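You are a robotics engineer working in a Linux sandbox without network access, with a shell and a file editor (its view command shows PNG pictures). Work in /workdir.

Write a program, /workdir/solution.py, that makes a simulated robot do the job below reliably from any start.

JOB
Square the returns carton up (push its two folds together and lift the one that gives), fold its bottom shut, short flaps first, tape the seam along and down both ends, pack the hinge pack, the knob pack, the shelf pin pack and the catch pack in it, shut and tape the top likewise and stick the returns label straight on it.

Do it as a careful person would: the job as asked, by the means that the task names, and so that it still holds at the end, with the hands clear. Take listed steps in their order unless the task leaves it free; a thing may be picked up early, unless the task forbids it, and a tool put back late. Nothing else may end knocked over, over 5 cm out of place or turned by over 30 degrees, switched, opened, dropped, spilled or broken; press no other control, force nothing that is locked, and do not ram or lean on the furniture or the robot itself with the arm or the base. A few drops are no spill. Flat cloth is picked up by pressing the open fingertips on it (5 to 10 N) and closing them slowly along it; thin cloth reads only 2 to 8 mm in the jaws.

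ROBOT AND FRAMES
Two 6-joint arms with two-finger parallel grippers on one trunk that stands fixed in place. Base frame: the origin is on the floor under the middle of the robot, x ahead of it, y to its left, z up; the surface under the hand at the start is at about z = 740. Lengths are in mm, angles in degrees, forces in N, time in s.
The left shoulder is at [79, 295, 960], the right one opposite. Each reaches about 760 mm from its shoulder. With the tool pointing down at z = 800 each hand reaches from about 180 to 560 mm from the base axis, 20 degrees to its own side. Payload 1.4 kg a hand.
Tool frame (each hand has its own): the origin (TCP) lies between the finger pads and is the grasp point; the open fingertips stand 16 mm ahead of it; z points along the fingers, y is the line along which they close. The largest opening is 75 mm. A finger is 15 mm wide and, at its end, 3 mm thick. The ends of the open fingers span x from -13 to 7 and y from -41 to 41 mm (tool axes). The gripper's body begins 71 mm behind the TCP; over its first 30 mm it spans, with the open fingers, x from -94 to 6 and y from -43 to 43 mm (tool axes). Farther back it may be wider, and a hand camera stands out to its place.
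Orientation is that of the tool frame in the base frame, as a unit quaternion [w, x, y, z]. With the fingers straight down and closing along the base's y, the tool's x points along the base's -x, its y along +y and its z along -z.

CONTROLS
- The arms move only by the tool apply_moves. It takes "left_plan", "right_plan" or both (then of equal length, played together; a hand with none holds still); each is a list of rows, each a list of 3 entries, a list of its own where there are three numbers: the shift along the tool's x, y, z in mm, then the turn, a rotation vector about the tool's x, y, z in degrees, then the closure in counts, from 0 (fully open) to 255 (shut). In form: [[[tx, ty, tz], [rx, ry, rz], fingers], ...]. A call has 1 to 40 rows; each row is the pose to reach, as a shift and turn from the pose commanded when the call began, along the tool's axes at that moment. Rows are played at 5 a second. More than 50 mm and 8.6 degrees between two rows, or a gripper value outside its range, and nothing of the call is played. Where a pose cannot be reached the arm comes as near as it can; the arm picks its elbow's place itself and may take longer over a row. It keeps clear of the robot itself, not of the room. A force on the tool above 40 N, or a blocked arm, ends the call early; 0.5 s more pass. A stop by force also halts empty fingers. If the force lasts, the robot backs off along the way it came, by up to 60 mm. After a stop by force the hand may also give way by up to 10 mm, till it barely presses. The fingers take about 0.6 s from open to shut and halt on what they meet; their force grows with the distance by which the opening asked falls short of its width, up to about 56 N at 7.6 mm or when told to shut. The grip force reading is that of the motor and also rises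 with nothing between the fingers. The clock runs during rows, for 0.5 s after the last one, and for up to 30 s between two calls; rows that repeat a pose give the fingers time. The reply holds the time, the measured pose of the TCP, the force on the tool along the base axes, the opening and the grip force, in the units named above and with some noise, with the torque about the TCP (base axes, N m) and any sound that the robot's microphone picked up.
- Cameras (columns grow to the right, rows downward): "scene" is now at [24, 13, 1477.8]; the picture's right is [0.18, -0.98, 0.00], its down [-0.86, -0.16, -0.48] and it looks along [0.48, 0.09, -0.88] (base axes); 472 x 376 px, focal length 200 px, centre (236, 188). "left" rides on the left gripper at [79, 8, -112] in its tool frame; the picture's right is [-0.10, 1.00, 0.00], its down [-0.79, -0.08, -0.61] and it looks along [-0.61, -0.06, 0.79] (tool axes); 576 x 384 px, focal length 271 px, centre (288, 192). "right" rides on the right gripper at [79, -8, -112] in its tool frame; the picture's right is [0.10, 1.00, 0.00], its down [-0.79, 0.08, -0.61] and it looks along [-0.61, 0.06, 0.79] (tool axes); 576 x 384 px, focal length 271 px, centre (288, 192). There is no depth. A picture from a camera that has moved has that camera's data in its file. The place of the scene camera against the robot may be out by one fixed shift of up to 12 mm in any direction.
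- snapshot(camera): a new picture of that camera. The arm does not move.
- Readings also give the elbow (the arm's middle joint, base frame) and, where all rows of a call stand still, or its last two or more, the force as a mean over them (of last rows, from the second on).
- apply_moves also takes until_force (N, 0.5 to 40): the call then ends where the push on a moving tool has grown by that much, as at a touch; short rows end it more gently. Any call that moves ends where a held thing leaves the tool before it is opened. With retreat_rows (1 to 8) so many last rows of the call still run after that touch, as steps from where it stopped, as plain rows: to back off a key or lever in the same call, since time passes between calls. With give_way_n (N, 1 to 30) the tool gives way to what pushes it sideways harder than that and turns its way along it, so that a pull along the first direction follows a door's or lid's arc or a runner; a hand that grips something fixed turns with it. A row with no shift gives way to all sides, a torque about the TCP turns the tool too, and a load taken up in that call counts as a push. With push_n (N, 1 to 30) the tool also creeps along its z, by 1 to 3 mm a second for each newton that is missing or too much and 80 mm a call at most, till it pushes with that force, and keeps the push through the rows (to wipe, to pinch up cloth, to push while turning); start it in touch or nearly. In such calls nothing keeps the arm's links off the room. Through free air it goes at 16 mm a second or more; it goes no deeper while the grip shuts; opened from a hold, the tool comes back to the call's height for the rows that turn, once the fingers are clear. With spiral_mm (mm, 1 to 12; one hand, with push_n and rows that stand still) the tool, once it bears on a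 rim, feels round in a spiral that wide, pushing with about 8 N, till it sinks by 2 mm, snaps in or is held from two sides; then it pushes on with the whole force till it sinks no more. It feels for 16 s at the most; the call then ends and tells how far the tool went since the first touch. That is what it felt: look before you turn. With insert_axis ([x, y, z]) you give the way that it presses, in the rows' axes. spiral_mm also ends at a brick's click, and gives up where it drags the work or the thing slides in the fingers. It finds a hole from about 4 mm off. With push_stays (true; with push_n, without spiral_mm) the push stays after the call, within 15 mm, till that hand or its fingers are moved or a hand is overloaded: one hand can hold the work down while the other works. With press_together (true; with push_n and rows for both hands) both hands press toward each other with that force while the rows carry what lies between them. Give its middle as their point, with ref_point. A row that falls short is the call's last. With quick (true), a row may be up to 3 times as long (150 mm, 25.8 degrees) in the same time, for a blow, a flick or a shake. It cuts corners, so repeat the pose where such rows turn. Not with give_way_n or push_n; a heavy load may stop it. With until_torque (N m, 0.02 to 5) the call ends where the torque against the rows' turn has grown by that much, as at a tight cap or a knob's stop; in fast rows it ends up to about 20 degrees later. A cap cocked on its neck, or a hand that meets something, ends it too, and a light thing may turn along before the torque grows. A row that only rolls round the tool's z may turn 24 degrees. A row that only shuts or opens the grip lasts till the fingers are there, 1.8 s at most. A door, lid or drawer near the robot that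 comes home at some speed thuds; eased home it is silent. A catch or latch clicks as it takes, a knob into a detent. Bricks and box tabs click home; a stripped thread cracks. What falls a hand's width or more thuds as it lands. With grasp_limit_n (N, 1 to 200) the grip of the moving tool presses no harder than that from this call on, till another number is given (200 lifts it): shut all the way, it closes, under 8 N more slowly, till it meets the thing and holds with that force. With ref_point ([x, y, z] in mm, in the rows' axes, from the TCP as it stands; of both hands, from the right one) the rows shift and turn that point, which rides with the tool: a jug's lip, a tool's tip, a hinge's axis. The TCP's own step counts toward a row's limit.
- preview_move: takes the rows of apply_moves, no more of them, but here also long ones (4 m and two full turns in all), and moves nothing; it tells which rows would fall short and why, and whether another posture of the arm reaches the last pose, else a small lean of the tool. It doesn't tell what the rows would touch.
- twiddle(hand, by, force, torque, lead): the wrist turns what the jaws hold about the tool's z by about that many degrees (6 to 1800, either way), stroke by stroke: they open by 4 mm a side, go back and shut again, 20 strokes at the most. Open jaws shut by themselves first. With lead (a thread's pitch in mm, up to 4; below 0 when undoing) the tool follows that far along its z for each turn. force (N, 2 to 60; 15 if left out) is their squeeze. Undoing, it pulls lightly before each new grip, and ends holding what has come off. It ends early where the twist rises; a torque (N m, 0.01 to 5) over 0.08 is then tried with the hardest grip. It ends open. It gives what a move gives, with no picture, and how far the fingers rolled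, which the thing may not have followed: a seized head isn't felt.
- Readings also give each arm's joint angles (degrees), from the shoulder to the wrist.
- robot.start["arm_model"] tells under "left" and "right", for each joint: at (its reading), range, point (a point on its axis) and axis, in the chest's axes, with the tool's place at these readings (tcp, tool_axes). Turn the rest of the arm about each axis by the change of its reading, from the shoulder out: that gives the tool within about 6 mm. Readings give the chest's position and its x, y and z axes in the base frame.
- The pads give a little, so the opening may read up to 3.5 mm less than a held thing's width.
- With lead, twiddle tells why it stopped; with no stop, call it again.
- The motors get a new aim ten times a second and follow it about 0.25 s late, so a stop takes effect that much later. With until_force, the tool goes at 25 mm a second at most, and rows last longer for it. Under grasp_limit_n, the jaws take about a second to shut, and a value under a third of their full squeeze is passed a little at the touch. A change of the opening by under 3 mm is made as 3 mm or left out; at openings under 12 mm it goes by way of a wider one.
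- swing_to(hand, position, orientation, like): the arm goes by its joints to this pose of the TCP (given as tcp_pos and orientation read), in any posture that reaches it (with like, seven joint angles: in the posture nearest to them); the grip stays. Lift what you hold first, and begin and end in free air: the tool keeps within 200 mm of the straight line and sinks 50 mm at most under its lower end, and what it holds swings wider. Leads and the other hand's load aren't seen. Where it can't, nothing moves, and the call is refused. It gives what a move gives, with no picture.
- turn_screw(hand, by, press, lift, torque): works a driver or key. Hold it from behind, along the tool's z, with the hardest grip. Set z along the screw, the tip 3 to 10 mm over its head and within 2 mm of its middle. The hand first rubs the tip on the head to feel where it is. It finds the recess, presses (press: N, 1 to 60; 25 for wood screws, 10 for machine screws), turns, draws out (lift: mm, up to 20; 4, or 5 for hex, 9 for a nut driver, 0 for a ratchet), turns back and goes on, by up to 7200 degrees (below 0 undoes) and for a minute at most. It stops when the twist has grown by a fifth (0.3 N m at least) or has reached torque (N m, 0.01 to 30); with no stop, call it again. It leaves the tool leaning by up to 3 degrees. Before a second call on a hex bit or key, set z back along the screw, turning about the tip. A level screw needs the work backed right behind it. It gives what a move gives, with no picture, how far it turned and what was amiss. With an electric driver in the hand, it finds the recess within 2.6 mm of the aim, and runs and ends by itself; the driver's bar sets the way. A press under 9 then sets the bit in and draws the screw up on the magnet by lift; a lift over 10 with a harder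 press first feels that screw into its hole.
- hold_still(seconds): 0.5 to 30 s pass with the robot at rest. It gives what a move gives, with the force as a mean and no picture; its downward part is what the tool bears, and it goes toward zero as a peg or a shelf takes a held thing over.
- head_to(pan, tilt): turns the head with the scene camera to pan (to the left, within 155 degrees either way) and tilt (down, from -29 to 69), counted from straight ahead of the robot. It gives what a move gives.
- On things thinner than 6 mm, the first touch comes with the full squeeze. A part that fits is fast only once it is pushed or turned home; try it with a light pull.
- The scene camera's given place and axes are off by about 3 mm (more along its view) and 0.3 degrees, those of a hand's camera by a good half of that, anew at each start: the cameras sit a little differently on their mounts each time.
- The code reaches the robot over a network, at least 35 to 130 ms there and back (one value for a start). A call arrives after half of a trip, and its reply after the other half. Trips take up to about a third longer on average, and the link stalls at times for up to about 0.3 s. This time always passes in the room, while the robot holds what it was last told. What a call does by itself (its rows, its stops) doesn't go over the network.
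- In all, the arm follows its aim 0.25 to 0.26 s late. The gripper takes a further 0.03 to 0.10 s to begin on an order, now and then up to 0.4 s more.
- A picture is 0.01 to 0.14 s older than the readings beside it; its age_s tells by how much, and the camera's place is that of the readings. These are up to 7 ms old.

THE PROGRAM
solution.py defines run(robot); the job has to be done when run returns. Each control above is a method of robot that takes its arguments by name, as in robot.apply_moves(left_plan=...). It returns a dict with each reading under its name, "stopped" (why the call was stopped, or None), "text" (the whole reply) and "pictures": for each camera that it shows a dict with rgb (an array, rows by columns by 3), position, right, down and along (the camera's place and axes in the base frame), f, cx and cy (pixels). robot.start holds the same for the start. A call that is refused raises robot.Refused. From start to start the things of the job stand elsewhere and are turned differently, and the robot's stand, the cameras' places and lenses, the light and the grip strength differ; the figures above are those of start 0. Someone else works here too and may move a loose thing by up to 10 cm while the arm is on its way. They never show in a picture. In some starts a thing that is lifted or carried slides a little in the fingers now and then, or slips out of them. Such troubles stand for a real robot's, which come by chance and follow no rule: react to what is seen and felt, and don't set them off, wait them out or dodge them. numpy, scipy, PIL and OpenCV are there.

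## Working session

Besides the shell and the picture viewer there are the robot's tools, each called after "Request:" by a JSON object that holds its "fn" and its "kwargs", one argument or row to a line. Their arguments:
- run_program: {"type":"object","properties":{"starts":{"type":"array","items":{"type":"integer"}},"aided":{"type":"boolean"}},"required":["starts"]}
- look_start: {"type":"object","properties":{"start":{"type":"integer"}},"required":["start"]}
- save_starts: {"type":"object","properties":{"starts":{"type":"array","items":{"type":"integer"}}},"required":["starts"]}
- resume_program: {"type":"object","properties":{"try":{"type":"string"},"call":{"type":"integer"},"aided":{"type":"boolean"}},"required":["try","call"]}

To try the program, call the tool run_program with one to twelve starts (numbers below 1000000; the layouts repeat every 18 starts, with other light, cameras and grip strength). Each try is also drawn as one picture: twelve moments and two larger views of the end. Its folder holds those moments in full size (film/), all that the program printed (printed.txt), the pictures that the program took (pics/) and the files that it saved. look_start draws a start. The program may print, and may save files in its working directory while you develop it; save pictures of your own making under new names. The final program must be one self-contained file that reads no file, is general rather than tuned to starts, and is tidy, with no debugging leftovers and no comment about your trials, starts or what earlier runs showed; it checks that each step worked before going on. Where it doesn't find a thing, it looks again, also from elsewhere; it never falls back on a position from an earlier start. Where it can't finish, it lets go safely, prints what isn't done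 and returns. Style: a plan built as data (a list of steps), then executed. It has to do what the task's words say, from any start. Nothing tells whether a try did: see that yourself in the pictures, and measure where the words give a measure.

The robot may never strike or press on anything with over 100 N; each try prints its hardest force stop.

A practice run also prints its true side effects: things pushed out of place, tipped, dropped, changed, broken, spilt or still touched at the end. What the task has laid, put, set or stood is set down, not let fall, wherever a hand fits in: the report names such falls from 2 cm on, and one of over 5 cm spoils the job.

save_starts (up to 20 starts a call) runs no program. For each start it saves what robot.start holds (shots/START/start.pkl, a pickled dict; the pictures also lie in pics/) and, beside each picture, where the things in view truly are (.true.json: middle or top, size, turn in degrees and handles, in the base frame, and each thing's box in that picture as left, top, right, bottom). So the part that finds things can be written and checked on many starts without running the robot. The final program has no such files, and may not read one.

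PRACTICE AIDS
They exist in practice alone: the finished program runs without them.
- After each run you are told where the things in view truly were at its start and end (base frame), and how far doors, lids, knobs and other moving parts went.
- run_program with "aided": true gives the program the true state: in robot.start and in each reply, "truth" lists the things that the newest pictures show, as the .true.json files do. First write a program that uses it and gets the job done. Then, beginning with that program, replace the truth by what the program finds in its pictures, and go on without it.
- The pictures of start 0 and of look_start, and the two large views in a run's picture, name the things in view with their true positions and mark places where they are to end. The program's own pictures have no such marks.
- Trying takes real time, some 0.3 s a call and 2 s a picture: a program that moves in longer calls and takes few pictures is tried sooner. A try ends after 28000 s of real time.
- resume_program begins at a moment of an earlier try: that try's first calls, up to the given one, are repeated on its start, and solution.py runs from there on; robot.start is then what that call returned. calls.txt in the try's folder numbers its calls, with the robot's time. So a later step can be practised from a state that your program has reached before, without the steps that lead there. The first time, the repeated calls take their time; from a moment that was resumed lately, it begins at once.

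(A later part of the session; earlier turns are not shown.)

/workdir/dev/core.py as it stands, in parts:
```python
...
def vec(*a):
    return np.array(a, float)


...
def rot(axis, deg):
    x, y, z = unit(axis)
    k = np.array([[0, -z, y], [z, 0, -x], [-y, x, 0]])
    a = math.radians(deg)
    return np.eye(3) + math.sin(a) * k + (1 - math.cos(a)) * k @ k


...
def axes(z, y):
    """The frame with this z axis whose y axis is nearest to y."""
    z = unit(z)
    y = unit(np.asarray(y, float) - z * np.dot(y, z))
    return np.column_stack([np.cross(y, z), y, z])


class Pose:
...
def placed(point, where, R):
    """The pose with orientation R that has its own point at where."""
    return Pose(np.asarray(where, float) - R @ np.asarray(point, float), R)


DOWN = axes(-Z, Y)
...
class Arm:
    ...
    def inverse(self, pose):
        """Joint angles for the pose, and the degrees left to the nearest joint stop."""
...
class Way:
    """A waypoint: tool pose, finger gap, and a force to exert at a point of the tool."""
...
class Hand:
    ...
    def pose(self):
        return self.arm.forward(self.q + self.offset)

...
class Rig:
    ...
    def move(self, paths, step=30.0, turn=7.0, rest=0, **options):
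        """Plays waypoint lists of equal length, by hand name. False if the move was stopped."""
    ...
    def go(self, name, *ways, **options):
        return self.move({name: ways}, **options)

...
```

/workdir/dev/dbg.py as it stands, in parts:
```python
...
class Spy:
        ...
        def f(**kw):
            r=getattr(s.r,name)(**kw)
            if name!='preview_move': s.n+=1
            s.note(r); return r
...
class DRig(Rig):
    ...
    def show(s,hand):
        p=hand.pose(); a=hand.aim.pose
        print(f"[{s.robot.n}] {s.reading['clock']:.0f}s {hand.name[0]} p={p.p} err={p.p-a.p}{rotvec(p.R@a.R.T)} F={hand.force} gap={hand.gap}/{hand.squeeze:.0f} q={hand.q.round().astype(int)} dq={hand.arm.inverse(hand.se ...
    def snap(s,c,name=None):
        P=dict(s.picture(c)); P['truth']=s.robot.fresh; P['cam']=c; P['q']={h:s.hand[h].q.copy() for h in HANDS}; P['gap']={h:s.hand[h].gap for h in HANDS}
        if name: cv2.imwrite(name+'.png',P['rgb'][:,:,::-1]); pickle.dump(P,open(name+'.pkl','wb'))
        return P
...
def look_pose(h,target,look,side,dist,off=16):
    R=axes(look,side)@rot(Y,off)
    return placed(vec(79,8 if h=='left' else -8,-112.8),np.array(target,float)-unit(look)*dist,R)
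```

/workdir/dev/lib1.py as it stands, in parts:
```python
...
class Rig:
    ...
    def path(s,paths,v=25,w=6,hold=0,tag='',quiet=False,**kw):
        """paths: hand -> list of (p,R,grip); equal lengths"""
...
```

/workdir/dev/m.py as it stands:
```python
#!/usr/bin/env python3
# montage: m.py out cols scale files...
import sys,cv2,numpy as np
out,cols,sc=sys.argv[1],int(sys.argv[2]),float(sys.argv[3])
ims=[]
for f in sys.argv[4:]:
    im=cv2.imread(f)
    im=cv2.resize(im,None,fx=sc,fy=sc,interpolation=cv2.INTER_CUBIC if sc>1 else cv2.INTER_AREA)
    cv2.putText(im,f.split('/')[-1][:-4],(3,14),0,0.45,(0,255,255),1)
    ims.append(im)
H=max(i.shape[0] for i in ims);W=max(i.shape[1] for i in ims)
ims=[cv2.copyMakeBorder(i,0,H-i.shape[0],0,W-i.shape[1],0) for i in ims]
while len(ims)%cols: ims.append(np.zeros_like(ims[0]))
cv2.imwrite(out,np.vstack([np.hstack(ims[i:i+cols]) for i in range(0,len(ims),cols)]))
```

```bash
cd /workdir/runs/008_start5; head -17 printed.txt | cut -c1-200; /workdir/dev/m.py /workdir/v/a.png 3 1 p3.png p4.png q13.png q21.png q23.png q31.png
```

```text
[1] 3s l p=[298.8 250.  950.7] err=[-1.2  0.   0.7][0.2 0.2 0.7] F=[ 2.3 -0.7  0.1] gap=0.0/40 q=[  9   4 108  72  89  12] dq=[-0.   0.1  0.  -0.3 -0.2 -0.7]
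[1] 3s r p=[ 325.4 -485.5  916.5] err=[-2.2  1.5 -0.5][ 0.2  1.2 -1.2] F=[-2.2  1.8 -0.4] gap=60.0/0 q=[-36   1 118  39  81 -17] dq=[-0.4 -0.3  0.4 -1.  -1.1 -1.3]
[2] 5s r p=[ 326.6 -486.4  818. ] err=[-0.9  0.6  1. ][ 0.1  0.3 -0.4] F=[-0.3  0.4  1.2] gap=60.0/0 q=[-37  12 132  14  80 -18] dq=[-0.1  0.2  0.2 -0.6 -0.3 -0.4]
[3] 8s r p=[ 325.8 -487.7  767.9] err=[-1.8 -0.6  0.9][ 0.2  0.4 -0.5] F=[0.  1.2 1.4] gap=60.0/0 q=[-37  21 135   2  80 -18] dq=[ 0.2  0.2  0.2 -0.8 -0.2 -0.3]
[5] 10s r p=[ 325.6 -488.6  768. ] err=[-1.9 -1.6  1. ][ 0.   0.4 -0.7] F=[-0.7  0.9  0.8] gap=21.9/56 q=[-37  21 135   2  80 -18] dq=[ 0.3  0.2  0.2 -0.7 -0.3 -0.3]
[7] 15s r p=[ 318.6 -483.6  881. ] err=[-8.9  3.4 -6. ][ 1.   2.4 -0.8] F=[-0.3  0.5 -5.8] gap=21.9/55 q=[-37   4 124  33  80 -18] dq=[ 0.1 -0.6 -0.3 -1.6 -0.8 -0.4]
   ##  bw=178 rw=2 carton:[393, -97, 742] y-90 t0 red tape gun:[390, -481, 876] y-16 t3
[9] 22s r p=[ 411.4 -170.3 1012.7] err=[ -1.8  -2.3 -14.3][-3.6  3.5 -1.1] F=[ 3.6 -2.2 -4.4] gap=21.9/55 q=[ -6  14 112  42  25  77] dq=[ 0.1 -0.3 -0.1 -2.7 -4.1 -0. ]
   ##  bw=178 lw=2 carton:[393, -97, 742] y-90 t0 red tape gun:[452, -171, 952] y-8 t86
[12] 24s l p=[321.9  -4.9 862.2] err=[-5.1  5.9 -0.9][ 1.5  0.2 -0.7] F=[-3.2  0.4  0.9] gap=3.9/0 q=[ 34  25 110  28  62  40] dq=[-0.1  0.6 -0.4 -1.8 -0.9  1.1]
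[13] 26s l p=[326.8  -7.4 772.2] err=[-0.2  3.4 -0.9][ 0.6 -0.   0.2] F=[ 0.2 -0.2  1.5] gap=3.9/0 q=[ 34  38 115   9  62  41] dq=[ 0.2  0.2 -0.3 -0.4 -0.5  0.3]
[15] 28s l p=[324.5  -9.  762.1] err=[-2.5  1.8  1. ][ 0.2  0.6 -0.2] F=[-1.6  2.8  4.4] gap=3.9/0 q=[ 34  40 115   7  61  41] dq=[ 0.1  0.2 -0.1 -0.9  0.3  0.3]
[16] 30s l p=[324.4  -8.7 760.8] err=[-2.6  2.2 -0.3][-0.3  0.8 -0.2] F=[-0.9  3.9  9.7] gap=3.9/0 q=[ 34  40 115   7  60  41] dq=[0.3 0.5 0.  0.3 1.9 0. ]
[17] 32s l p=[324.2  -8.5 759.5] err=[-2.8  2.3 -1.6][-0.6  0.9 -0.1] F=[ 0.2  7.5 17.6] gap=3.6/0 q=[ 33  40 115   6  60  41] dq=[ 0.4  0.8  0.   1.5  3.2 -0.3]
[18] 33s l p=[323.6  -8.2 758.5] err=[-3.4  2.6 -2.6][-1.   1.3 -0.1] F=[ 1.9  7.2 21.6] gap=3.3/0 q=[ 33  41 115   6  59  41] dq=[ 0.6  1.1  0.2  2.4  4.9 -0.7]
[19] 35s l p=[322.7  -8.5 757.7] err=[-4.3  2.3 -3.4][-1.1  1.8 -0.1] F=[ 1.7  9.7 27.6] gap=3.3/0 q=[ 33  41 115   6  59  41] dq=[ 0.6  1.3  0.7  2.7  6.2 -1. ]
SAVED t1 at call 19
```

View /workdir/v/a.png

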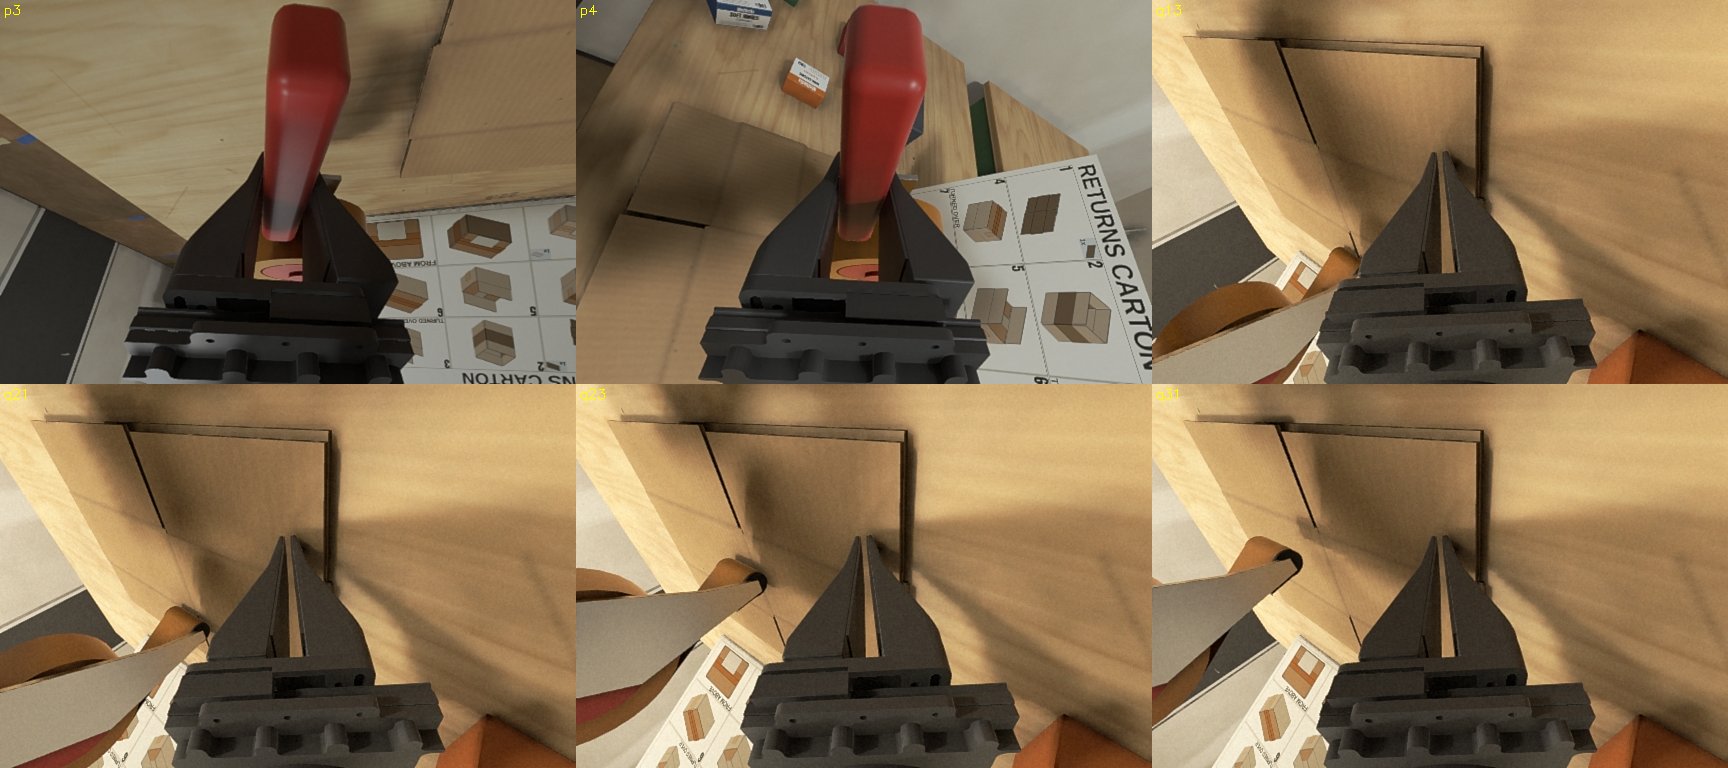

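```bash
cd /workdir/dev && python3 - <<'EOF'
s=open('dbg.py').read()
s=s.replace("""        p=hand.pose(); a=hand.aim.pose
""","""        p=hand.pose(); a=hand.aim.pose
        with open('stiff.txt','a') as f: f.write(' '.join('%.3f'%x for x in np.r_[hand.arm.side,hand.q,hand.arm.inverse(hand.sent)[0]-hand.q,hand.force,s.reading[hand.name+'_torque']])+'\\n')
""")
open('dbg.py','w').write(s)
EOF
cat > /workdir/solution.py <<'EOF'
import sys; sys.path.insert(0,'/workdir/dev')
from dbg import *
def run(robot):
    g=DRig(robot,5); L,R=g.left,g.right
    Lp=look_pose('left',vec(370,-150,1010),vec(.15,-1,0),X,420,off=22)
    for R0 in (rot(X,-55)@axes(-Z,-X),rot(X,-65)@axes(-Z,-X)):
        pass
    Lp=placed(vec(79,8,-112.8),vec(400,250,1010),rot(Z,10)@rot(X,-72)@axes(-Z,X))
    print(L.arm.inverse(Lp))
    g.move({'left':[Way(Lp,75)],'right':[Way(Pose((340,-110,930),DOWN),75)]},rest=3)
    for i,(yaw,gap) in enumerate(((0,75),(90,75),(90,0),(45,0))):
        g.go('right',Way(Pose((340,-110,930),rot(Z,yaw)@DOWN),gap),rest=5); g.snap('left',f'h{i}')
    g.go('left',Pose((300,250,950),DOWN))
    tip=vec(-3,0,16)
    for k,(x,y,Rr) in enumerate(((400,-280,DOWN),(500,-280,rot(Y,-25)@DOWN),(300,-200,rot(X,30)@DOWN))):
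        g.go('right',Way(placed(tip,(x,y,800),Rr),4)); g.go('right',placed(tip,(x,y,753),Rr),step=10,rest=2)
        for z in (750,747,744,741):
            g.go('right',placed(tip,(x,y,z),Rr),step=2,rest=4)
        for d in ((6,0),(-6,0),(0,6),(0,-6)):
            g.go('right',placed(tip,(x+d[0],y+d[1],741),Rr),step=3,rest=4)
        g.go('right',placed(tip,(x,y,800),Rr))
EOF
```

```text
(no output)
```

Request:
{"fn": "run_program", "kwargs": {
  "starts": [5]
}}

```text
start 5: the program ran to its end; ended at 83 s after 43 calls; force stops 0; side effects: none; picture: runs/009_start5/film.png
truly, at the start (base frame, mm): returns carton middle [393.0, -97.0, 742.0], turned -90.0 degrees; hinge pack middle [292.0, 218.0, 760.0], turned 31.0 degrees; returns carton inside top [346.0, -97.0, 823.0], turned -90.0 degrees; knob pack middle [344.0, 339.0, 759.0], turned 170.0 degrees; shelf pin pack middle [500.0, 291.0, 755.0], turned 85.0 degrees; catch pack middle [422.0, 123.0, 757.0], turned 173.0 degrees; returns label middle [558.0, 144.0, 815.0], turned -94.0 degrees; returns carton left bottom flap middle [304.0, -67.0, 748.0], turned to 0.0 degrees (shut 90.0, open 0.0); returns carton front bottom flap middle [300.0, -97.0, 742.0], turned to 0.0 degrees (shut 90.0, open 0.0); returns carton left wall middle [394.0, -67.0, 748.0], turned to 2.0 degrees (shut 90.0, open 0.0); returns carton back bottom flap middle [299.0, -257.0, 751.0], turned to 0.0 degrees (shut 90.0, open 0.0); returns carton back wall middle [393.0, -257.0, 751.0], turned to 178.0 degrees (shut 90.0, open 0.0); returns carton left top flap middle [483.0, -67.0, 748.0], turned to 0.0 degrees (shut 90.0, open 0.0); returns carton front top flap middle [487.0, -97.0, 742.0],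 turned to 0.0 degrees (shut 90.0, open 0.0); returns carton back top flap middle [487.0, -257.0, 751.0], turned to 0.0 degrees (shut 90.0, open 0.0); label feeder middle [583.0, 142.0, 777.0], turned -94.0 degrees
truly, at the end (base frame, mm): hinge pack middle [292.0, 218.0, 760.0], turned 31.0 degrees; returns carton inside top [344.0, -88.0, 824.0], turned -89.0 degrees; knob pack middle [344.0, 339.0, 759.0], turned 170.0 degrees; shelf pin pack middle [500.0, 291.0, 755.0], turned 85.0 degrees; catch pack middle [422.0, 123.0, 757.0], turned 173.0 degrees; returns label middle [558.0, 144.0, 815.0], turned -94.0 degrees; returns carton back bottom flap middle [301.0, -249.0, 751.0], turned to 0.5 degrees (shut 90.0, open 0.0); returns carton back wall middle [395.0, -247.0, 751.0], turned to 178.0 degrees (shut 90.0, open 0.0); returns carton front bottom flap middle [297.0, -89.0, 742.0], turned to 0.0 degrees (shut 90.0, open 0.0); returns carton left bottom flap middle [301.0, -59.0, 748.0], turned to 0.0 degrees (shut 90.0, open 0.0); returns carton left wall middle [391.0, -57.0, 748.0], turned to 2.0 degrees (shut 90.0, open 0.0); returns carton back top flap middle [489.0, -245.0, 751.0], turned to 0.4 degrees (shut 90.0, open 0.0); returns carton left top flap middle [480.0, -55.0, 748.0], turned to 0.0 degrees (shut 90.0, open 0.0); red tape gun middle [398.0, -488.0, 769.0], turned -16.0 degrees; label feeder middle [583.0, 142.0, 777.0], turned -94.0 degrees; carton leaflet middle [745.0, -219.0, 873.0], turned -85.0 degrees
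truly, parts that move: returns carton left bottom flap turns from 90 (shut) to 0 (open) degrees: 0 at the start, 0 to 0 on the way, 0 at the end; returns carton front bottom flap turns from 90 (shut) to 0 (open) degrees: 0 at the start, 0 to 0 on the way, 0 at the end; returns carton left wall turns from 90 (shut) to 0 (open) degrees: 2 at the start, 2 to 2 on the way, 2 at the end; returns carton back bottom flap turns from 90 (shut) to 0 (open) degrees: 0 at the start, 0 to 0.5 on the way, 0.5 at the end; returns carton back wall turns from 90 (shut) to 0 (open) degrees: 178 at the start, 178 to 178 on the way, 178 at the end; returns carton left top flap turns from 90 (shut) to 0 (open) degrees: 0 at the start, 0 to 0 on the way, 0 at the end; returns carton front top flap turns from 90 (shut) to 0 (open) degrees: 0 at the start, 0 to 0 on the way, 0 at the end; returns carton back top flap turns from 90 (shut) to 0 (open) degrees: 0 at the start, 0 to 0.4 on the way, 0.4 at the end
   1.4  0.3 -3.4  0.1 -0.2]
[29] 56s r p=[ 488.4 -279.7  762.5] err=[3.9 0.3 8.3][ 0.2 -0.5 -0.1] F=[-5.  -0.5 21.6] gap=3.9/0 q=[  3  37 110  10  89   4] dq=[ 0.1  0.9  0.8 -1.2  0.2 -0.1]
[30] 58s r p=[ 489.2 -277.9  762.9] err=[-1.3 -3.9  8.6][-0.9  0.2  0.1] F=[-8.6 -2.2 22.8] gap=3.9/0 q=[  4  38 108  11  91   4] dq=[ 0.2  1.4  0.2 -1.8 -0.7  0.7]
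[31] 61s r p=[ 488.9 -282.6  762. ] err=[-1.6  3.4  7.7][ 1.1  0.7 -0.3] F=[-10.3   0.8  23.5] gap=3.9/0 q=[  2  38 108  12  88   4] dq=[-0.   1.1  0.6 -2.3  0.9 -0.8]
[32] 62s r p=[ 496.7 -283.5  812.6] err=[ 6.2 -3.5 -0.6][ 0.6 -1.4 -0.3] F=[-0.8  0.5 -1.3] gap=3.9/0 q=[  2  31 106  18  89   4] dq=[ 0.7 -0.3 -0.1  1.8  0.6  0.2]
[33] 64s r p=[ 298.7 -212.2  811.6] err=[ 1.7 -4.2 -2.3][-1.3  0.1 -0.6] F=[ 2.5 -1.3 -1.9] gap=3.9/0 q=[  2  18 131  32  60   4] dq=[ 0.3 -0.3  0.2  0.1 -1.3 -0.3]
[34] 66s r p=[ 294.7 -209.3  767.3] err=[-2.3 -1.3  0.4][-0.5  0.6 -0.3] F=[ 0.  -0.1  2.6] gap=3.9/0 q=[  2  27 134  21  59   4] dq=[ 0.1  0.2 -0.1 -0.5 -0.4 -0.2]
[35] 68s r p=[ 294.1 -207.8  766. ] err=[-2.9  0.2  2.2][ 0.1  0.8 -0.3] F=[-0.2 -2.7  9.4] gap=3.9/0 q=[  2  27 134  21  58   4] dq=[ 0.1  0.3 -0.1 -0.9  0.2 -0.2]
[36] 69s r p=[ 294.  -206.5  765.5] err=[-3.   1.5  4.6][ 0.8  1.1 -0.4] F=[-2.  -4.  12.5] gap=3.9/0 q=[  2  28 133  21  58   4] dq=[ 0.2  0.5  0.2 -1.6  0.9 -0.2]
[37] 71s r p=[ 293.8 -204.9  765.1] err=[-3.2  3.1  7.2][ 1.8  1.5 -0.6] F=[ 0.2 -5.4 16.4] gap=3.6/0 q=[  2  28 133  21  56   4] dq=[ 0.4  0.5  0.4 -2.3  1.9 -0.2]
[38] 73s r p=[ 293.2 -202.3  764.3] err=[-3.8  5.7  9.5][ 2.8  2.1 -0.7] F=[-0.5 -7.6 19.9] gap=3.6/0 q=[  2  29 133  21  56   4] dq=[ 0.4  0.4  0.7 -2.9  2.9 -0.4]
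[39] 75s r p=[ 293.8 -202.   764.7] err=[-9.2  6.   9.9][ 2.9  3.1 -0.8] F=[-1.3 -6.2 18.9] gap=3.6/0 q=[  2  30 132  22  55   4] dq=[ 0.3  0.5  0.2 -3.5  3.  -0.5]
[40] 77s r p=[ 292.6 -202.4  764.3] err=[1.6 5.6 9.4][ 3.3  0.7 -0.9] F=[ 3.5 -6.4 18.5] gap=3.6/0 q=[  1  28 134  19  55   4] dq=[ 0.7  0.5  0.7 -1.7  3.4 -0.3]
[41] 79s r p=[ 292.2 -196.1  764.5] err=[-4.8  5.9  9.6][ 3.2  1.8 -0.6] F=[-1.7 -7.5 16.2] gap=3.6/0 q=[  3  29 134  19  55   5] dq=[ 0.5  0.7  0.2 -2.3  3.3 -0.2]
[42] 82s r p=[ 294.7 -203.   764.6] err=[-2.3 11.   9.8][ 4.1  1.5 -1.4] F=[-1.8  3.1  7.3] gap=3.6/0 q=[  1  29 133  20  54   3] dq=[ 0.   0.4  0.1 -1.2  4.1 -1.5]
[43] 83s r p=[ 302.4 -209.3  811.1] err=[ 5.4 -1.3 -2.8][ 0.7 -1.  -0.3] F=[ 0.7 -0.2 -0.7] gap=3.9/0 q=[  1  19 131  30  58   3] dq=[ 0.7 -0.8  0.1  1.5  0.7  0.4]
```

```bash
cd /workdir; ls; ls dev runs; cat dev/core.py
```

```text
dev
pics
runs
shots
solution.py
start0
v
dev:
__pycache__
ba.py
ba1.py
ba2.py
base0.py
core.py
dbg.py
fitfk.py
fitk.py
gunm.py
lib1.py
m.py
state

runs:
002_start16
003_start16
004_start16
005_start5
006_start5
007_start5
008_start5
009_start5
import math
import re

import cv2
import numpy as np
from scipy.spatial.transform import Rotation

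X, Y, Z = np.eye(3)
HANDS = ("left", "right")


# ---------------------------------------------------------------- geometry

def vec(*a):
    return np.array(a, float)


def unit(v):
    v = np.asarray(v, float)
    return v / np.linalg.norm(v)


def rot(axis, deg):
    x, y, z = unit(axis)
    k = np.array([[0, -z, y], [z, 0, -x], [-y, x, 0]])
    a = math.radians(deg)
    return np.eye(3) + math.sin(a) * k + (1 - math.cos(a)) * k @ k


def rotvec(R):
    return np.degrees(Rotation.from_matrix(R).as_rotvec())


def from_rotvec(v):
    return Rotation.from_rotvec(np.radians(v)).as_matrix()


def sind(a):
    return np.sin(np.radians(a))


def cosd(a):
    return np.cos(np.radians(a))


def wrap(a, period=360.0):
    return (a + period / 2) % period - period / 2


def heading(v):
    return math.degrees(math.atan2(v[1], v[0]))


def axes(z, y):
    """The frame with this z axis whose y axis is nearest to y."""
    z = unit(z)
    y = unit(np.asarray(y, float) - z * np.dot(y, z))
    return np.column_stack([np.cross(y, z), y, z])


class Pose:
    def __init__(self, p=(0, 0, 0), R=None):
        self.p = np.array(p, float)
        self.R = np.eye(3) if R is None else np.array(R, float)

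    def __matmul__(self, other):
        if isinstance(other, Pose):
            return Pose(self.p + self.R @ other.p, self.R @ other.R)
        return np.asarray(other, float) @ self.R.T + self.p

    def __add__(self, shift):
        return Pose(self.p + shift, self.R)

    def __sub__(self, shift):
        return Pose(self.p - shift, self.R)

    def inv(self):
        return Pose(-self.R.T @ self.p, self.R.T)

    def turned(self, axis, deg, about):
        R = rot(axis, deg)
        return Pose(about + R @ (self.p - about), R @ self.R)

    def toward(self, other, part, point=(0, 0, 0)):
        """Part of the way to the other pose; the given point of the frame goes straight."""
        R = self.R @ from_rotvec(rotvec(self.R.T @ other.R) * part)
        return placed(point, (self @ point) * (1 - part) + (other @ point) * part, R)

    def distance(self, other):
        return np.linalg.norm(self.p - other.p), np.linalg.norm(rotvec(self.R.T @ other.R))


def placed(point, where, R):
    """The pose with orientation R that has its own point at where."""
    return Pose(np.asarray(where, float) - R @ np.asarray(point, float), R)


DOWN = axes(-Z, Y)


# ---------------------------------------------------------------- the arms

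class Arm:
    """Closed-form kinematics of one arm, with its six joint angles in degrees."""
    LOW = vec(-148, -88, 2, -88, 2, -118)
    HIGH = vec(173, 118, 175, 88, 178, 118)
    HUB, UPPER, FORE, CRANK, WRIST = 19.9, 264.1, 252.3, 13.82, 74.0
    TOOL = vec(43.95, 0, 166.3)
    STIFFNESS = vec(80, 80, 80, 11, 11, 11) * 1000 * math.pi / 180

    def __init__(self, hand):
        self.side = 1 if hand == "right" else -1
        self.base = vec(60, -300 * self.side, 959.6)

    def joints(self, q):
        """Shoulder, elbow, wrist pitch joint and wrist centre."""
        out = rot(Z, self.side * q[0]) @ X
        points = [self.base + out * self.HUB]
        for length, angle in ((self.UPPER, q[1]), (self.FORE, q[1] + q[2] - self.CRANK),
                              (self.WRIST, q[1] + q[2] + q[3])):
            points.append(points[-1] + length * (out * sind(angle) + Z * cosd(angle)))
        return points

    def forward(self, q):
        s = self.side
        R = (rot(Z, s * q[0]) @ rot(Y, q[1] + q[2] + q[3] - 180) @ rot(X, s * (90 - q[4]))
             @ DOWN @ rot(Z, s * q[5]))
        return Pose(self.joints(q)[3] + R @ self.TOOL, R)

    def inverse(self, pose):
        """Joint angles for the pose, and the degrees left to the nearest joint stop."""
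        s = self.side
        w = pose.p - pose.R @ self.TOOL - self.base
        swing = heading(w)
        R = rot(Z, -swing) @ pose.R
        yaw = math.degrees(math.asin(max(-1.0, min(1.0, R[1, 2]))))
        pitch = math.degrees(math.atan2(R[0, 2], R[2, 2])) % 360
        roll = heading(((rot(Y, pitch - 180) @ rot(X, yaw) @ DOWN).T @ R)[:, 0])
        r = math.hypot(w[0], w[1]) - self.HUB - self.WRIST * sind(pitch)
        z = w[2] - self.WRIST * cosd(pitch)
        c = (r * r + z * z - self.UPPER ** 2 - self.FORE ** 2) / (2 * self.UPPER * self.FORE)
        bend = math.degrees(math.acos(max(-1.0, min(1.0, c))))
        upper = math.degrees(math.atan2(r, z) - math.atan2(self.FORE * sind(bend),
                                                           self.UPPER + self.FORE * cosd(bend)))
        elbow = bend + self.CRANK
        q = vec(s * swing, upper, elbow, pitch - upper - elbow, 90 - s * yaw, s * roll)
        room = min((q - self.LOW).min(), (self.HIGH - q).min(), bend - 15 - 200 * max(0.0, c - 1))
        return q, room

    def jacobian(self, q, point):
        """Shift of the point (rows 0 to 2) and turn (rows 3 to 5) for a radian of each joint."""
        s = self.side
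        shoulder, elbow, wrist, centre = self.joints(q)
        swing = rot(Z, s * q[0])
        pitch = swing @ Y
        yaw = -s * swing @ rot(Y, q[1] + q[2] + q[3] - 180) @ X
        spin = np.array([s * Z, pitch, pitch, pitch, yaw, s * self.forward(q).R[:, 2]])
        pivots = np.array([self.base, shoulder, elbow, wrist, centre, centre])
        return np.vstack([np.cross(spin, point - pivots).T, spin.T])

    def lead(self, q, point, force):
        """The joint angles by which the aim must lead for the point to exert this force."""
        return self.jacobian(q, point)[:3].T @ force / self.STIFFNESS


class Failure(Exception):
    """A step cannot be completed."""


def closure(gap):
    return float(np.clip(255 * (1 - gap / 75), 0, 255))


class Way:
    """A waypoint: tool pose, finger gap, and a force to exert at a point of the tool."""

    def __init__(self, pose=None, gap=None, push=(0, 0, 0), at=(0, 0, 0)):
        self.pose, self.gap = pose, gap
        self.push, self.at = np.array(push, float), np.array(at, float)


class Hand:
    def __init__(self, name, reading):
        self.name = name
        self.arm = Arm(name)
        self.offset = np.zeros(6)
        self.trim = np.zeros(6)
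        self.load = None
        self.update(reading)
        self.sent = self.arm.forward(self.q)
        self.aim = Way(self.pose(), 0.0 if self.squeeze > 3 else self.gap)

    def update(self, reading):
        self.q = np.delete(np.array(reading[self.name + "_joint angles"], float), 2)
        self.gap = reading[self.name + "_finger_gap"]
        self.squeeze = reading[self.name + "_finger_force"]
        self.force = np.array(reading[self.name + "_contact_force"], float)

    def pose(self):
        return self.arm.forward(self.q + self.offset)

    def room(self, pose):
        return self.arm.inverse(pose)[1]

    def motor_angles(self, way):
        """What the motors have to aim at for the waypoint, with the push and the load's sag."""
        q = self.arm.inverse(way.pose)[0]
        lead = self.arm.lead(q, way.pose @ way.at, way.push)
        if self.load is not None:
            lead += self.arm.lead(q, way.pose @ self.load[1], Z * self.load[0])
        return np.clip(q - self.offset + self.trim + lead, Arm.LOW + 0.5, Arm.HIGH - 0.5)


class Rig:
    """Moves the hands through true poses, allowing for joint offsets and soft joints."""

    def __init__(self, robot):
        self.robot = robot
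        self.reading = robot.start
        self.hand = {name: Hand(name, robot.start) for name in HANDS}
        self.left, self.right = self.hand["left"], self.hand["right"]

    def take(self, reading):
        self.reading = reading
        for hand in self.hand.values():
            hand.update(reading)

    def move(self, paths, step=30.0, turn=7.0, rest=0, **options):
        """Plays waypoint lists of equal length, by hand name. False if the move was stopped."""
        hands = [self.hand[name] for name in paths]
        last = {hand: hand.aim for hand in hands}
        rows = {hand: [] for hand in hands}
        for stage in zip(*paths.values()):
            goal, count = {}, 1
            for hand, way in zip(hands, stage):
                way = way if isinstance(way, Way) else Way(way)
                goal[hand] = Way(way.pose or last[hand].pose,
                                 last[hand].gap if way.gap is None else way.gap, way.push, way.at)
                shift, angle = last[hand].pose.distance(goal[hand].pose)
                shift = max(shift, np.linalg.norm(last[hand].pose @ way.at - goal[hand].pose @ way.at))
                shift += 2.5 * np.linalg.norm(way.push - last[hand].push)
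                count = max(count, math.ceil(shift / step - 1e-6), math.ceil(angle / turn - 1e-6))
            for hand in hands:
                a, b = last[hand], goal[hand]
                at = b.at if b.at.any() or b.push.any() or not a.push.any() else a.at
                for k in range(1, count + 1):
                    part = k / count
                    rows[hand].append(Way(a.pose.toward(b.pose, part, at), b.gap,
                                          a.push + (b.push - a.push) * part, at))
            last = goal
        for hand in hands:
            rows[hand] += rows[hand][-1:] * rest
        return self.play(rows, options)

    def play(self, rows, options):
        hands = list(rows)
        queue, before = [], {hand: hand.sent for hand in hands}
        for ways in zip(*rows.values()):
            poses = {hand: hand.arm.forward(hand.motor_angles(way)) for hand, way in zip(hands, ways)}
            sizes = [before[hand].distance(poses[hand]) for hand in hands]
            count = max(1, max(math.ceil(max(shift / 48, angle / 8.3)) for shift, angle in sizes))
            for k in range(1, count + 1):
                queue.append({hand: (before[hand].toward(poses[hand], k / count), way)
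                              for hand, way in zip(hands, ways)})
            before = poses
        while queue:
            count = 1
            while count < min(40, len(queue)) and all(
                    hand.sent.distance(queue[count][hand][0])[1] < 160 for hand in hands):
                count += 1
            part, queue = queue[:count], queue[count:]
            plans = {}
            for hand in hands:
                steps = [(hand.sent.inv() @ row[hand][0], row[hand][1].gap) for row in part]
                plans[hand.name + "_plan"] = [[pose.p.tolist(), rotvec(pose.R).tolist(), closure(gap)]
                                              for pose, gap in steps]
            self.take(self.robot.apply_moves(**plans, **options))
            if self.reading["stopped"] or "out of reach" in self.reading["text"]:
                self.halted(hands, part)
                return False
            for hand in hands:
                hand.sent, hand.aim = part[-1][hand]
        return True

    def halted(self, hands, rows):
        """After a stop the command lies on the path, as far along as the tool got."""
        found = re.search(r"row (\d+)", self.reading["stopped"] or self.reading["text"])
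        rows = rows[:int(found.group(1))] if found else rows
        for hand in hands:
            now = hand.arm.forward(hand.q)
            path = [(hand.sent, hand.aim)] + [row[hand] for row in rows]
            tries = [(a[0].toward(b[0], part), a[1], b[1], part)
                     for a, b in list(zip(path, path[1:]))[-6:] for part in np.linspace(0, 1, 11)]
            sent, a, b, part = min(tries, key=lambda t: np.dot(t[0].distance(now), (1, 2)))
            hand.sent, hand.aim = sent, Way(a.pose.toward(b.pose, part), b.gap, b.push, b.at)

    def go(self, name, *ways, **options):
        return self.move({name: ways}, **options)

    def picture(self, camera):
        return self.robot.snapshot(camera=camera)["pictures"][camera]
```

```bash
cd /workdir; cat dev/dbg.py; cat solution.py; cat dev/m.py; ls runs/009_start5
```

```text
import sys,pickle,os,time
from core import *
np.set_printoptions(precision=1,suppress=True,linewidth=220)
OFF={5:{'left':[0.91,0.16,-0.5,-2.56,0.75,-1.13],'right':[-0.06,0.21,-0.22,-1.66,1.66,-1.18]}}
class Spy:
    def __init__(s,robot):
        s.r=robot; s.start=robot.start; s.Refused=robot.Refused; s.n=0; s.truth={}; s.fresh={}; s.note(robot.start)
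    def note(s,r):
        if r.get('truth') is not None: s.fresh={t['name']:t for t in r['truth']}; s.truth.update(s.fresh)
    def __getattr__(s,name):
        def f(**kw):
            r=getattr(s.r,name)(**kw)
            if name!='preview_move': s.n+=1
            s.note(r); return r
        return f
class DRig(Rig):
    verbose=True
    def __init__(s,robot,off=None):
        super().__init__(robot if isinstance(robot,Spy) else Spy(robot))
        if off:
            for h in HANDS: s.hand[h].offset=np.array(OFF[off][h],float); s.hand[h].aim.pose=s.hand[h].pose()
    def play(s,rows,options):
        for hand,ws in rows.items():
            m=min(hand.room(w.pose) for w in ws)
            if m<1: print('  !! room',hand.name,round(m,1))
        ok=super().play(rows,options)
        if s.verbose or not ok:
            for hand in rows: s.show(hand)
        known=('clock','left_','right_','chest','head pan','left joints','right joints','stopped','stops so far')
        ex=[l for l in s.reading['text'].split('\n') if not l.startswith(known)]
        if ex or not ok: print('    TEXT',ex,(s.reading['stopped'] or '')[:110])
        return ok
    def show(s,hand):
        p=hand.pose(); a=hand.aim.pose
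        with open('stiff.txt','a') as f: f.write(' '.join('%.3f'%x for x in np.r_[hand.arm.side,hand.q,hand.arm.inverse(hand.sent)[0]-hand.q,hand.force,s.reading[hand.name+'_torque']])+'\n')
        print(f"[{s.robot.n}] {s.reading['clock']:.0f}s {hand.name[0]} p={p.p} err={p.p-a.p}{rotvec(p.R@a.R.T)} F={hand.force} gap={hand.gap}/{hand.squeeze:.0f} q={hand.q.round().astype(int)} dq={hand.arm.inverse(hand.sent)[0]-hand.q}")
    def snap(s,c,name=None):
        P=dict(s.picture(c)); P['truth']=s.robot.fresh; P['cam']=c; P['q']={h:s.hand[h].q.copy() for h in HANDS}; P['gap']={h:s.hand[h].gap for h in HANDS}
        if name: cv2.imwrite(name+'.png',P['rgb'][:,:,::-1]); pickle.dump(P,open(name+'.pkl','wb'))
        return P
    def state(s,tag=''):
        T=s.robot.fresh
        ab=lambda k:''.join(w[0] for w in k.split()[2:]).replace('f','F',1 if k.split()[2]=='front' else 0)
        print('   ##',tag,' '.join(f"{ab(k)}={t['now']:.0f}" for k,t in sorted(T.items()) if 'now' in t and abs(t['now'])>.5),
              *[f"{k[8:] if k.startswith('returns') else k}:{[int(x) for x in t.get('centre',t.get('top'))]} y{t['yaw']:.0f} t{t.get('tilt')}" for k,t in T.items() if 'now' not in t and not any(w in k for w in('pack','label','leaflet','inside'))])
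    def save(s,name):
        pickle.dump({h:{k:v for k,v in s.hand[h].__dict__.items()} for h in HANDS},open(f'/workdir/dev/state/{name}.pk','wb')); print('SAVED',name,'at call',s.robot.n)
    def load(s,name):
        d=pickle.load(open(f'/workdir/dev/state/{name}.pk','rb'))
        for h in HANDS: s.hand[h].__dict__.update(d[h]); s.hand[h].update(s.reading)
def look_pose(h,target,look,side,dist,off=16):
    R=axes(look,side)@rot(Y,off)
    return placed(vec(79,8 if h=='left' else -8,-112.8),np.array(target,float)-unit(look)*dist,R)
import sys; sys.path.insert(0,'/workdir/dev')
from dbg import *
def run(robot):
    g=DRig(robot,5); L,R=g.left,g.right
    Lp=look_pose('left',vec(370,-150,1010),vec(.15,-1,0),X,420,off=22)
    for R0 in (rot(X,-55)@axes(-Z,-X),rot(X,-65)@axes(-Z,-X)):
        pass
    Lp=placed(vec(79,8,-112.8),vec(400,250,1010),rot(Z,10)@rot(X,-72)@axes(-Z,X))
    print(L.arm.inverse(Lp))
    g.move({'left':[Way(Lp,75)],'right':[Way(Pose((340,-110,930),DOWN),75)]},rest=3)
    for i,(yaw,gap) in enumerate(((0,75),(90,75),(90,0),(45,0))):
        g.go('right',Way(Pose((340,-110,930),rot(Z,yaw)@DOWN),gap),rest=5); g.snap('left',f'h{i}')
    g.go('left',Pose((300,250,950),DOWN))
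    tip=vec(-3,0,16)
    for k,(x,y,Rr) in enumerate(((400,-280,DOWN),(500,-280,rot(Y,-25)@DOWN),(300,-200,rot(X,30)@DOWN))):
        g.go('right',Way(placed(tip,(x,y,800),Rr),4)); g.go('right',placed(tip,(x,y,753),Rr),step=10,rest=2)
        for z in (750,747,744,741):
            g.go('right',placed(tip,(x,y,z),Rr),step=2,rest=4)
        for d in ((6,0),(-6,0),(0,6),(0,-6)):
            g.go('right',placed(tip,(x+d[0],y+d[1],741),Rr),step=3,rest=4)
        g.go('right',placed(tip,(x,y,800),Rr))
#!/usr/bin/env python3
# montage: m.py out cols scale files...
import sys,cv2,numpy as np
out,cols,sc=sys.argv[1],int(sys.argv[2]),float(sys.argv[3])
ims=[]
for f in sys.argv[4:]:
    im=cv2.imread(f)
    im=cv2.resize(im,None,fx=sc,fy=sc,interpolation=cv2.INTER_CUBIC if sc>1 else cv2.INTER_AREA)
    cv2.putText(im,f.split('/')[-1][:-4],(3,14),0,0.45,(0,255,255),1)
    ims.append(im)
H=max(i.shape[0] for i in ims);W=max(i.shape[1] for i in ims)
ims=[cv2.copyMakeBorder(i,0,H-i.shape[0],0,W-i.shape[1],0) for i in ims]
while len(ims)%cols: ims.append(np.zeros_like(ims[0]))
cv2.imwrite(out,np.vstack([np.hstack(ims[i:i+cols]) for i in range(0,len(ims),cols)]))
calls.txt
film
film.png
h0.pkl
h0.png
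h1.pkl
h1.png
h2.pkl
h2.png
h3.pkl
h3.png
pics
printed.txt
solution.py
stiff.txt
```

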